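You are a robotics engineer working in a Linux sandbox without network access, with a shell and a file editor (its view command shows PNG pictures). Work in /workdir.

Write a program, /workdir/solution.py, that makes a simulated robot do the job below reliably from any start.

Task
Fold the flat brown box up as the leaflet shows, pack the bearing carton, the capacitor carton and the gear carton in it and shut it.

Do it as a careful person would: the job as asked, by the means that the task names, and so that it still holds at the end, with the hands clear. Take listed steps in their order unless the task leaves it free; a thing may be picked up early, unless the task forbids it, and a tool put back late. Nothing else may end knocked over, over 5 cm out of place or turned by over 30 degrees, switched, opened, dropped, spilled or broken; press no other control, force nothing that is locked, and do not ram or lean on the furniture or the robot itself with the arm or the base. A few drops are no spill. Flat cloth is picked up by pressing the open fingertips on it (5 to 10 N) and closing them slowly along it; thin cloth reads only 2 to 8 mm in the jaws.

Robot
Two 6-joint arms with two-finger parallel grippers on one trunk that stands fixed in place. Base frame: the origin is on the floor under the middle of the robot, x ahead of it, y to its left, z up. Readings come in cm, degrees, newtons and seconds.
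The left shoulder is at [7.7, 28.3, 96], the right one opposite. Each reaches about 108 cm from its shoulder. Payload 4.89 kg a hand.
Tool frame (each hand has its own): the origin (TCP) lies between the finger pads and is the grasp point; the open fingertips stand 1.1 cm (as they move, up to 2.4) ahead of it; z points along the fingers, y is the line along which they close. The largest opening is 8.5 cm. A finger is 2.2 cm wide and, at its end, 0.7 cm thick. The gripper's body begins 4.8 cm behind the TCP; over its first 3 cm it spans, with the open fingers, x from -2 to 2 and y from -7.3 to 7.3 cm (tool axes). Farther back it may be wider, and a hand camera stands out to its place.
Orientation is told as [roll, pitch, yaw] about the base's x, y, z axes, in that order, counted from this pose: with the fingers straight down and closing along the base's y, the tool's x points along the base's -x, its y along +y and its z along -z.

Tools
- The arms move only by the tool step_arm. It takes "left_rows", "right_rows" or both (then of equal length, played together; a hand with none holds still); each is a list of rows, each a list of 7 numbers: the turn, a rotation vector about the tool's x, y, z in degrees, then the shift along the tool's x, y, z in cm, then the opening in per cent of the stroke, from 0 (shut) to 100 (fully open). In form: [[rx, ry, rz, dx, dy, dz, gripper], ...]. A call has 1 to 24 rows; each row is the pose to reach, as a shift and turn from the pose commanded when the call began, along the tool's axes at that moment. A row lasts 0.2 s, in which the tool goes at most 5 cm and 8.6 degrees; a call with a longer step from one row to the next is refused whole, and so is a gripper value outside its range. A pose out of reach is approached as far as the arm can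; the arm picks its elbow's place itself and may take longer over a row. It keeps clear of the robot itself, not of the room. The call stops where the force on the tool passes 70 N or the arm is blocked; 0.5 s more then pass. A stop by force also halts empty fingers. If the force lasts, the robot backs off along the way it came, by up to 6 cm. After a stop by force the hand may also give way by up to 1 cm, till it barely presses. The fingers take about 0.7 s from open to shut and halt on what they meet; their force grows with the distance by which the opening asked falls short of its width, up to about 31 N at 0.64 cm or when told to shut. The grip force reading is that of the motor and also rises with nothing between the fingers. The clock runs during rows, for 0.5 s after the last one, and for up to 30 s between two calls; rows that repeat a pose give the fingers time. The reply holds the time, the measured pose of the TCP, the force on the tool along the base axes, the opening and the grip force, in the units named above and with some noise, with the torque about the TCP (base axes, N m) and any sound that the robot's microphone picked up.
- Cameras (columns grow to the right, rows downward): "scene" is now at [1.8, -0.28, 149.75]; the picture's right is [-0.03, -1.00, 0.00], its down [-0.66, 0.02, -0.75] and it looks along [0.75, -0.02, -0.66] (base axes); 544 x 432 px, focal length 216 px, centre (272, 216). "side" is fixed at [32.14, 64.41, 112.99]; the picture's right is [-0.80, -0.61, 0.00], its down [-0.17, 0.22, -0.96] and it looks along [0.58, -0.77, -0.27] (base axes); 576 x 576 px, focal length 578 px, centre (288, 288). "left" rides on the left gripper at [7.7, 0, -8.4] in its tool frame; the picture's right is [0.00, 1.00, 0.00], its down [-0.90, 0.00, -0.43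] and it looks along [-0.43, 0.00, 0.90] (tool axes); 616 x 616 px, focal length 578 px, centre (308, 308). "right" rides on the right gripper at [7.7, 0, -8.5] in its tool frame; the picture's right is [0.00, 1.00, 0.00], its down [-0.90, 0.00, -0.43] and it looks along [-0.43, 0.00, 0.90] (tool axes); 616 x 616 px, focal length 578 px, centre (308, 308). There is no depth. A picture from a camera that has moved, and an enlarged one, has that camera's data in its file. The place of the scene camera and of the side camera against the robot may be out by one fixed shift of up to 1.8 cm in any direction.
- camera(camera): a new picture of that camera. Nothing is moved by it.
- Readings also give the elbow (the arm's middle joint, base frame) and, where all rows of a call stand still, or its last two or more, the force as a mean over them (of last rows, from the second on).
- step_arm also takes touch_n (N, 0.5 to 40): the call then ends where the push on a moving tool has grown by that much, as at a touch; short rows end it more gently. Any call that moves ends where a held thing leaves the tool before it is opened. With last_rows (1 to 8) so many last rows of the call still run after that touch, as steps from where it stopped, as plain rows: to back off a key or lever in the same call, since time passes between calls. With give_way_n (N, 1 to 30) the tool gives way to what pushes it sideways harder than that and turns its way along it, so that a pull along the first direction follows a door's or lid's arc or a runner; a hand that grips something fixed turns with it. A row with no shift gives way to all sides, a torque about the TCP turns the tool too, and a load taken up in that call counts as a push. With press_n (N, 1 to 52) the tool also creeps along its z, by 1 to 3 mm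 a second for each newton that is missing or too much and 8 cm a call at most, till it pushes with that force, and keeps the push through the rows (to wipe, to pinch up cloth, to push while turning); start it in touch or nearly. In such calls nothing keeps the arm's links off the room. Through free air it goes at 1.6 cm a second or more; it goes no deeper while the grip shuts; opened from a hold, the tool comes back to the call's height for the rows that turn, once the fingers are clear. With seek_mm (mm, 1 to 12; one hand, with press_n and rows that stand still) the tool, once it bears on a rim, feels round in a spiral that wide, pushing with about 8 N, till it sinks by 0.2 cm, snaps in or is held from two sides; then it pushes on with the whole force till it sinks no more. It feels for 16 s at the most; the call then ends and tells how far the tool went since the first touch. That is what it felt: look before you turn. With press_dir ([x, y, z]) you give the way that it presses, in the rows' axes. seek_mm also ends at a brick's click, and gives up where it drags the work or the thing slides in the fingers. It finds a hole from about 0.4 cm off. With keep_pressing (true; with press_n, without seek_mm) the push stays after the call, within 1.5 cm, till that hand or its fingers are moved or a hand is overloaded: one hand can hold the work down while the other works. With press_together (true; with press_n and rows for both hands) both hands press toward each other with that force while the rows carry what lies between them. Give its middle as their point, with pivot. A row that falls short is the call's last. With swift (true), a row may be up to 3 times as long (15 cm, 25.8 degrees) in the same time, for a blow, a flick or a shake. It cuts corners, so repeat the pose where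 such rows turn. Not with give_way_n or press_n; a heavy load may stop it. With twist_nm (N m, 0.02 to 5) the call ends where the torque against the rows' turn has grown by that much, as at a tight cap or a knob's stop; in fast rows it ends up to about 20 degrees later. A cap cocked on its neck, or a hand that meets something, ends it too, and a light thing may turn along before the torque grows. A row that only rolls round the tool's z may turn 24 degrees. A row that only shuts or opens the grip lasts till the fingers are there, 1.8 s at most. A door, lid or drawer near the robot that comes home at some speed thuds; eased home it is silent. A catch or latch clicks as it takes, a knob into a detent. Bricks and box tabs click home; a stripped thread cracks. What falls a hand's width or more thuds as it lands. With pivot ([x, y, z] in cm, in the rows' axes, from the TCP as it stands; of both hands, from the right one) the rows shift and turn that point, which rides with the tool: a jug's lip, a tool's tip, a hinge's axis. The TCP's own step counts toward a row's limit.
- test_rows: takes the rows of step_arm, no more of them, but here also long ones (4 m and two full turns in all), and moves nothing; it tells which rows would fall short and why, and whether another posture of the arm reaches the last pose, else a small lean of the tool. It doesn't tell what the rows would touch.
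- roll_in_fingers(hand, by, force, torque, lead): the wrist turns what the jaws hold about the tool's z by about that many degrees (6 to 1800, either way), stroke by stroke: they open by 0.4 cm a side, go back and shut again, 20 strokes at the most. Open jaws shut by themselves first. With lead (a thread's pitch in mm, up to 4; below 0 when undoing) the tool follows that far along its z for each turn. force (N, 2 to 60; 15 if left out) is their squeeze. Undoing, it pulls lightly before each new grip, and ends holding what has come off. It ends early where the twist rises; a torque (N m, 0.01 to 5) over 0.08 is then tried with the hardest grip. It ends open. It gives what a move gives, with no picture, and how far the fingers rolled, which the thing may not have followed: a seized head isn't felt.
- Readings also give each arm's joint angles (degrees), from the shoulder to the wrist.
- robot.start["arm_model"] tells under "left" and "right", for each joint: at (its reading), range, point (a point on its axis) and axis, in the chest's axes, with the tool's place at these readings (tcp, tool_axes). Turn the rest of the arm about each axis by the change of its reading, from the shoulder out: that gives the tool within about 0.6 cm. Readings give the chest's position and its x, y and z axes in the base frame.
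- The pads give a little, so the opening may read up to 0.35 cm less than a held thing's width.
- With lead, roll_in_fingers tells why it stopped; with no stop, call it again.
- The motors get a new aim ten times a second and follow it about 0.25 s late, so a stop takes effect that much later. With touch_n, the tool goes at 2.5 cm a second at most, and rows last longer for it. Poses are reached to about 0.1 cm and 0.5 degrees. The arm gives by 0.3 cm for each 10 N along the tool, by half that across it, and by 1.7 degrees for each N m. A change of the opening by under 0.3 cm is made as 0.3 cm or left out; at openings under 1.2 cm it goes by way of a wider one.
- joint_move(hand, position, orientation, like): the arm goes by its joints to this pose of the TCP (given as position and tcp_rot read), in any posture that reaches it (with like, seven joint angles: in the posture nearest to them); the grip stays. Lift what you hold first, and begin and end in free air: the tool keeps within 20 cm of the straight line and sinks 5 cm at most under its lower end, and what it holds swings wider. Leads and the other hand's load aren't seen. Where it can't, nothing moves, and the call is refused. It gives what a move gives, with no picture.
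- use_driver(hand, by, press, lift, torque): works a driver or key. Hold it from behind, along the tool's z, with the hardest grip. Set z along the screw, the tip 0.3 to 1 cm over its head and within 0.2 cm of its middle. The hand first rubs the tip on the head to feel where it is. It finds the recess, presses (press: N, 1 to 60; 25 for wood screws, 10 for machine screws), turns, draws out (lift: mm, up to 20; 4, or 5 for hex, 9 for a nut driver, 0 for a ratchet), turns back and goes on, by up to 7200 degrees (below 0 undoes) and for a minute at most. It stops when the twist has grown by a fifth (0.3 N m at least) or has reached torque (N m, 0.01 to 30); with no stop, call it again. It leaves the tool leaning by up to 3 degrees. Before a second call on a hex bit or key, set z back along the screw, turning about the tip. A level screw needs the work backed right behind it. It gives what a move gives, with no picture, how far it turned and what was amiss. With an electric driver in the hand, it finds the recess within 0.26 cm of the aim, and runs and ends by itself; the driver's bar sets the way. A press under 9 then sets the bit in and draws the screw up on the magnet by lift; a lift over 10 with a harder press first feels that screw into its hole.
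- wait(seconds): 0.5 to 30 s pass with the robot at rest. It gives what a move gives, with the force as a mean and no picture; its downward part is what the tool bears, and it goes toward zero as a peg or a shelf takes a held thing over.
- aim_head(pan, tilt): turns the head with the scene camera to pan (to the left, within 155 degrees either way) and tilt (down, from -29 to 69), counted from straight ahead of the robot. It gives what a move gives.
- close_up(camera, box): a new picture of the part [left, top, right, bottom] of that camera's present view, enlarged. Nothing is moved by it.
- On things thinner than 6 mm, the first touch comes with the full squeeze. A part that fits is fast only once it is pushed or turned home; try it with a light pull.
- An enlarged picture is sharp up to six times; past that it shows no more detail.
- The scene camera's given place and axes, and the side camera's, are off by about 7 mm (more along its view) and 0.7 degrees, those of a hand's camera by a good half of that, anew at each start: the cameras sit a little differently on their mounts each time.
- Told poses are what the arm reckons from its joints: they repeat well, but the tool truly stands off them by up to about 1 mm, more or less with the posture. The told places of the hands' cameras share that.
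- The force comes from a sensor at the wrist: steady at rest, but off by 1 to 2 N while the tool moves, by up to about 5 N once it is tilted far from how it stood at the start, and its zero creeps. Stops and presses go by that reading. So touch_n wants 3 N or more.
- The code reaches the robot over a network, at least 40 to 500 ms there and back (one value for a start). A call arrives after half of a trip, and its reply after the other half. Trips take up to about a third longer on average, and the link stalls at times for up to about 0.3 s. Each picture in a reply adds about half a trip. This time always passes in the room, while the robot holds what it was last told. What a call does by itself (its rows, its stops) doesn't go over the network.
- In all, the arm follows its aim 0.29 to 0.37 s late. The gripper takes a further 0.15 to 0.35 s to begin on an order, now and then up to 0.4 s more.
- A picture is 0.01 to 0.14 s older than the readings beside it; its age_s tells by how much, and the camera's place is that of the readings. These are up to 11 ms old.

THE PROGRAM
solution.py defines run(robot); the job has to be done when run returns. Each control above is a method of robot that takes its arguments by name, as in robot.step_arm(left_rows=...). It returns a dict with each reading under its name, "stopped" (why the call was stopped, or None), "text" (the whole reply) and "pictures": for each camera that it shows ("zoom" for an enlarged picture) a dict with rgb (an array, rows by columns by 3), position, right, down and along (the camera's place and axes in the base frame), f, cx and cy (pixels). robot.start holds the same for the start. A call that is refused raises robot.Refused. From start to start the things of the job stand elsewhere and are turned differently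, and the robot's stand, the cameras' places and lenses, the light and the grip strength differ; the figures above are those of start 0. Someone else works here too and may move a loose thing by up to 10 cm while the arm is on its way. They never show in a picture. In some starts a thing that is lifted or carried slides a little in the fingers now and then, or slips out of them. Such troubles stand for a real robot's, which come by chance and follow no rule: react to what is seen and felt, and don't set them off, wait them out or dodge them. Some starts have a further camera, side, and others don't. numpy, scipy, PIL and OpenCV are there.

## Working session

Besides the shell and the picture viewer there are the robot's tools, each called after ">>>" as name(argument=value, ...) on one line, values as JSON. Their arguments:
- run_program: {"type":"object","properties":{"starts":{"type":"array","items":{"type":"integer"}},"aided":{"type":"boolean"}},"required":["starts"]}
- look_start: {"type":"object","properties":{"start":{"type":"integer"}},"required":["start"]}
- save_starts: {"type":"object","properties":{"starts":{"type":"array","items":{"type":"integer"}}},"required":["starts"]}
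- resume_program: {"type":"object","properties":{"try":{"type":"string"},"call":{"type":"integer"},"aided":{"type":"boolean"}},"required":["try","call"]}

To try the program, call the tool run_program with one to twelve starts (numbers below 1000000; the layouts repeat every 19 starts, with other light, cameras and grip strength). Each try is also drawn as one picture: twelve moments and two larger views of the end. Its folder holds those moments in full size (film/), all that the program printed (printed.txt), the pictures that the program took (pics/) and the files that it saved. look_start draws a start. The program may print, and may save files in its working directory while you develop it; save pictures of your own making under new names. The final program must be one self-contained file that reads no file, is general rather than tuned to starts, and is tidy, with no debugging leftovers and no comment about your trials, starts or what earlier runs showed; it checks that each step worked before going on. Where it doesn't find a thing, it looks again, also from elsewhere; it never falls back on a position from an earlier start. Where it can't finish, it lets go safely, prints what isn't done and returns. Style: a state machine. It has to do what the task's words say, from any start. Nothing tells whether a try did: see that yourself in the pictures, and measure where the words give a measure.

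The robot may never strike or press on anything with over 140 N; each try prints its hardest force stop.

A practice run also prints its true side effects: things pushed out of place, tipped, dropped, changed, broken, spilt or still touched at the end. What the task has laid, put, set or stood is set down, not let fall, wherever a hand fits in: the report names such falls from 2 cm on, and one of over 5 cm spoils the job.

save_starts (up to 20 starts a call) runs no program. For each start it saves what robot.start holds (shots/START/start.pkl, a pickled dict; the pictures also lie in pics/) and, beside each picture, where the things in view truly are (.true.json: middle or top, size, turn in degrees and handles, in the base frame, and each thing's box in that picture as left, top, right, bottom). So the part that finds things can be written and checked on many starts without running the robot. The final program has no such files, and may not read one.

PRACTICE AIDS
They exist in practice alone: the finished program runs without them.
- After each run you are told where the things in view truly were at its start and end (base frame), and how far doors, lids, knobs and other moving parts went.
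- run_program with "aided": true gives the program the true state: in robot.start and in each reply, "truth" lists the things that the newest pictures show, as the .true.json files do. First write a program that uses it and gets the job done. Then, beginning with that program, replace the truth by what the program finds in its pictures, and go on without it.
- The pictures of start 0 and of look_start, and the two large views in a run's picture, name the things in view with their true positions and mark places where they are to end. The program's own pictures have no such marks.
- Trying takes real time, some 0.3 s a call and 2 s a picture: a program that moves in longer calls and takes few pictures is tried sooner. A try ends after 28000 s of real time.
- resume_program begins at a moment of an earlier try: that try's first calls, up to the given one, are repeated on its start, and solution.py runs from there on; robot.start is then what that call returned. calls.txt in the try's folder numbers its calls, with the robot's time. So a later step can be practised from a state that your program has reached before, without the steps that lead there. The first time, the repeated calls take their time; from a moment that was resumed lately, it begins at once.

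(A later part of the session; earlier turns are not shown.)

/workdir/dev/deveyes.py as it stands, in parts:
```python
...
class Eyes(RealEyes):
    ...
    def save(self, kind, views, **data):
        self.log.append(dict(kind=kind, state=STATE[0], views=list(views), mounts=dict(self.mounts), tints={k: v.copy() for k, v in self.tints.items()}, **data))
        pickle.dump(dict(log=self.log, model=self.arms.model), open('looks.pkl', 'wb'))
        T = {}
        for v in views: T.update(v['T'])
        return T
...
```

```bash
cd /workdir; python3 - <<'E'
from PIL import Image, ImageDraw
sets=[('352',['284_left','287_left','291_right','300_left','303_left']),('358',['265_left','267_left','272_left','281_left','283_left']),('360',['263_left','265_left','271_left','280_left','282_left'])]
W=300
im=Image.new('RGB',(W*5,W*3))
for r,(s,fs) in enumerate(sets):
    for c,f in enumerate(fs):
        p=Image.open(f'runs/074_start{s}/pics/{f}.png').convert('RGB').resize((W,W))
        ImageDraw.Draw(p).text((4,4),s+' '+f,fill=(255,255,0))
        im.paste(p,(c*W,r*W))
im.save('/tmp/missed.png')
E
cmp solution.py dev/old/final_073.py && cmp solution.py runs/074_start360/solution.py && echo unchanged
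```

```text
unchanged
```

View /tmp/missed.png

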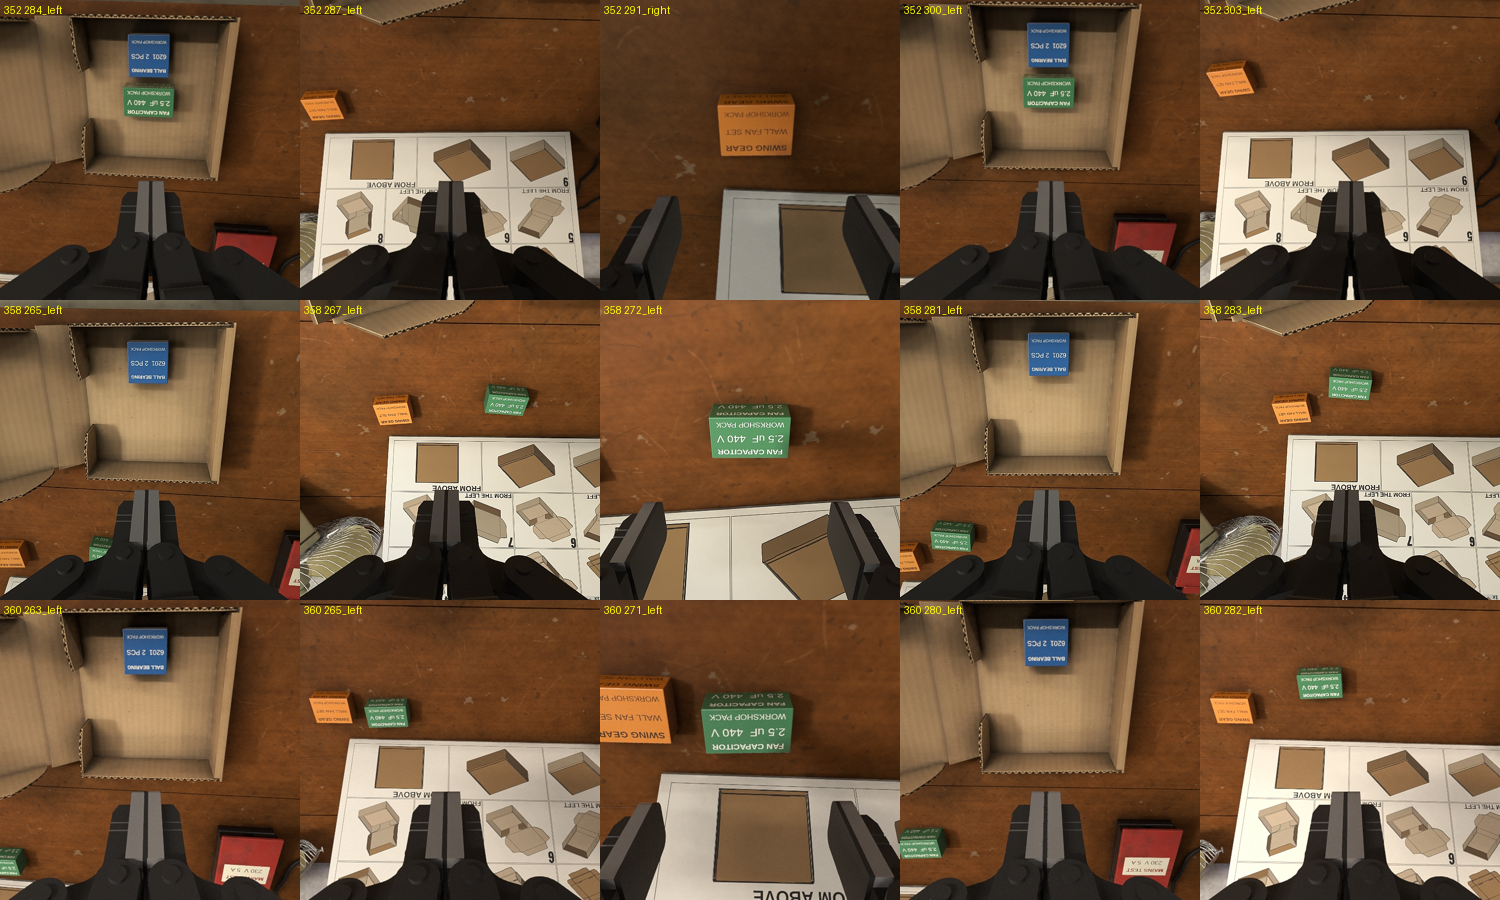

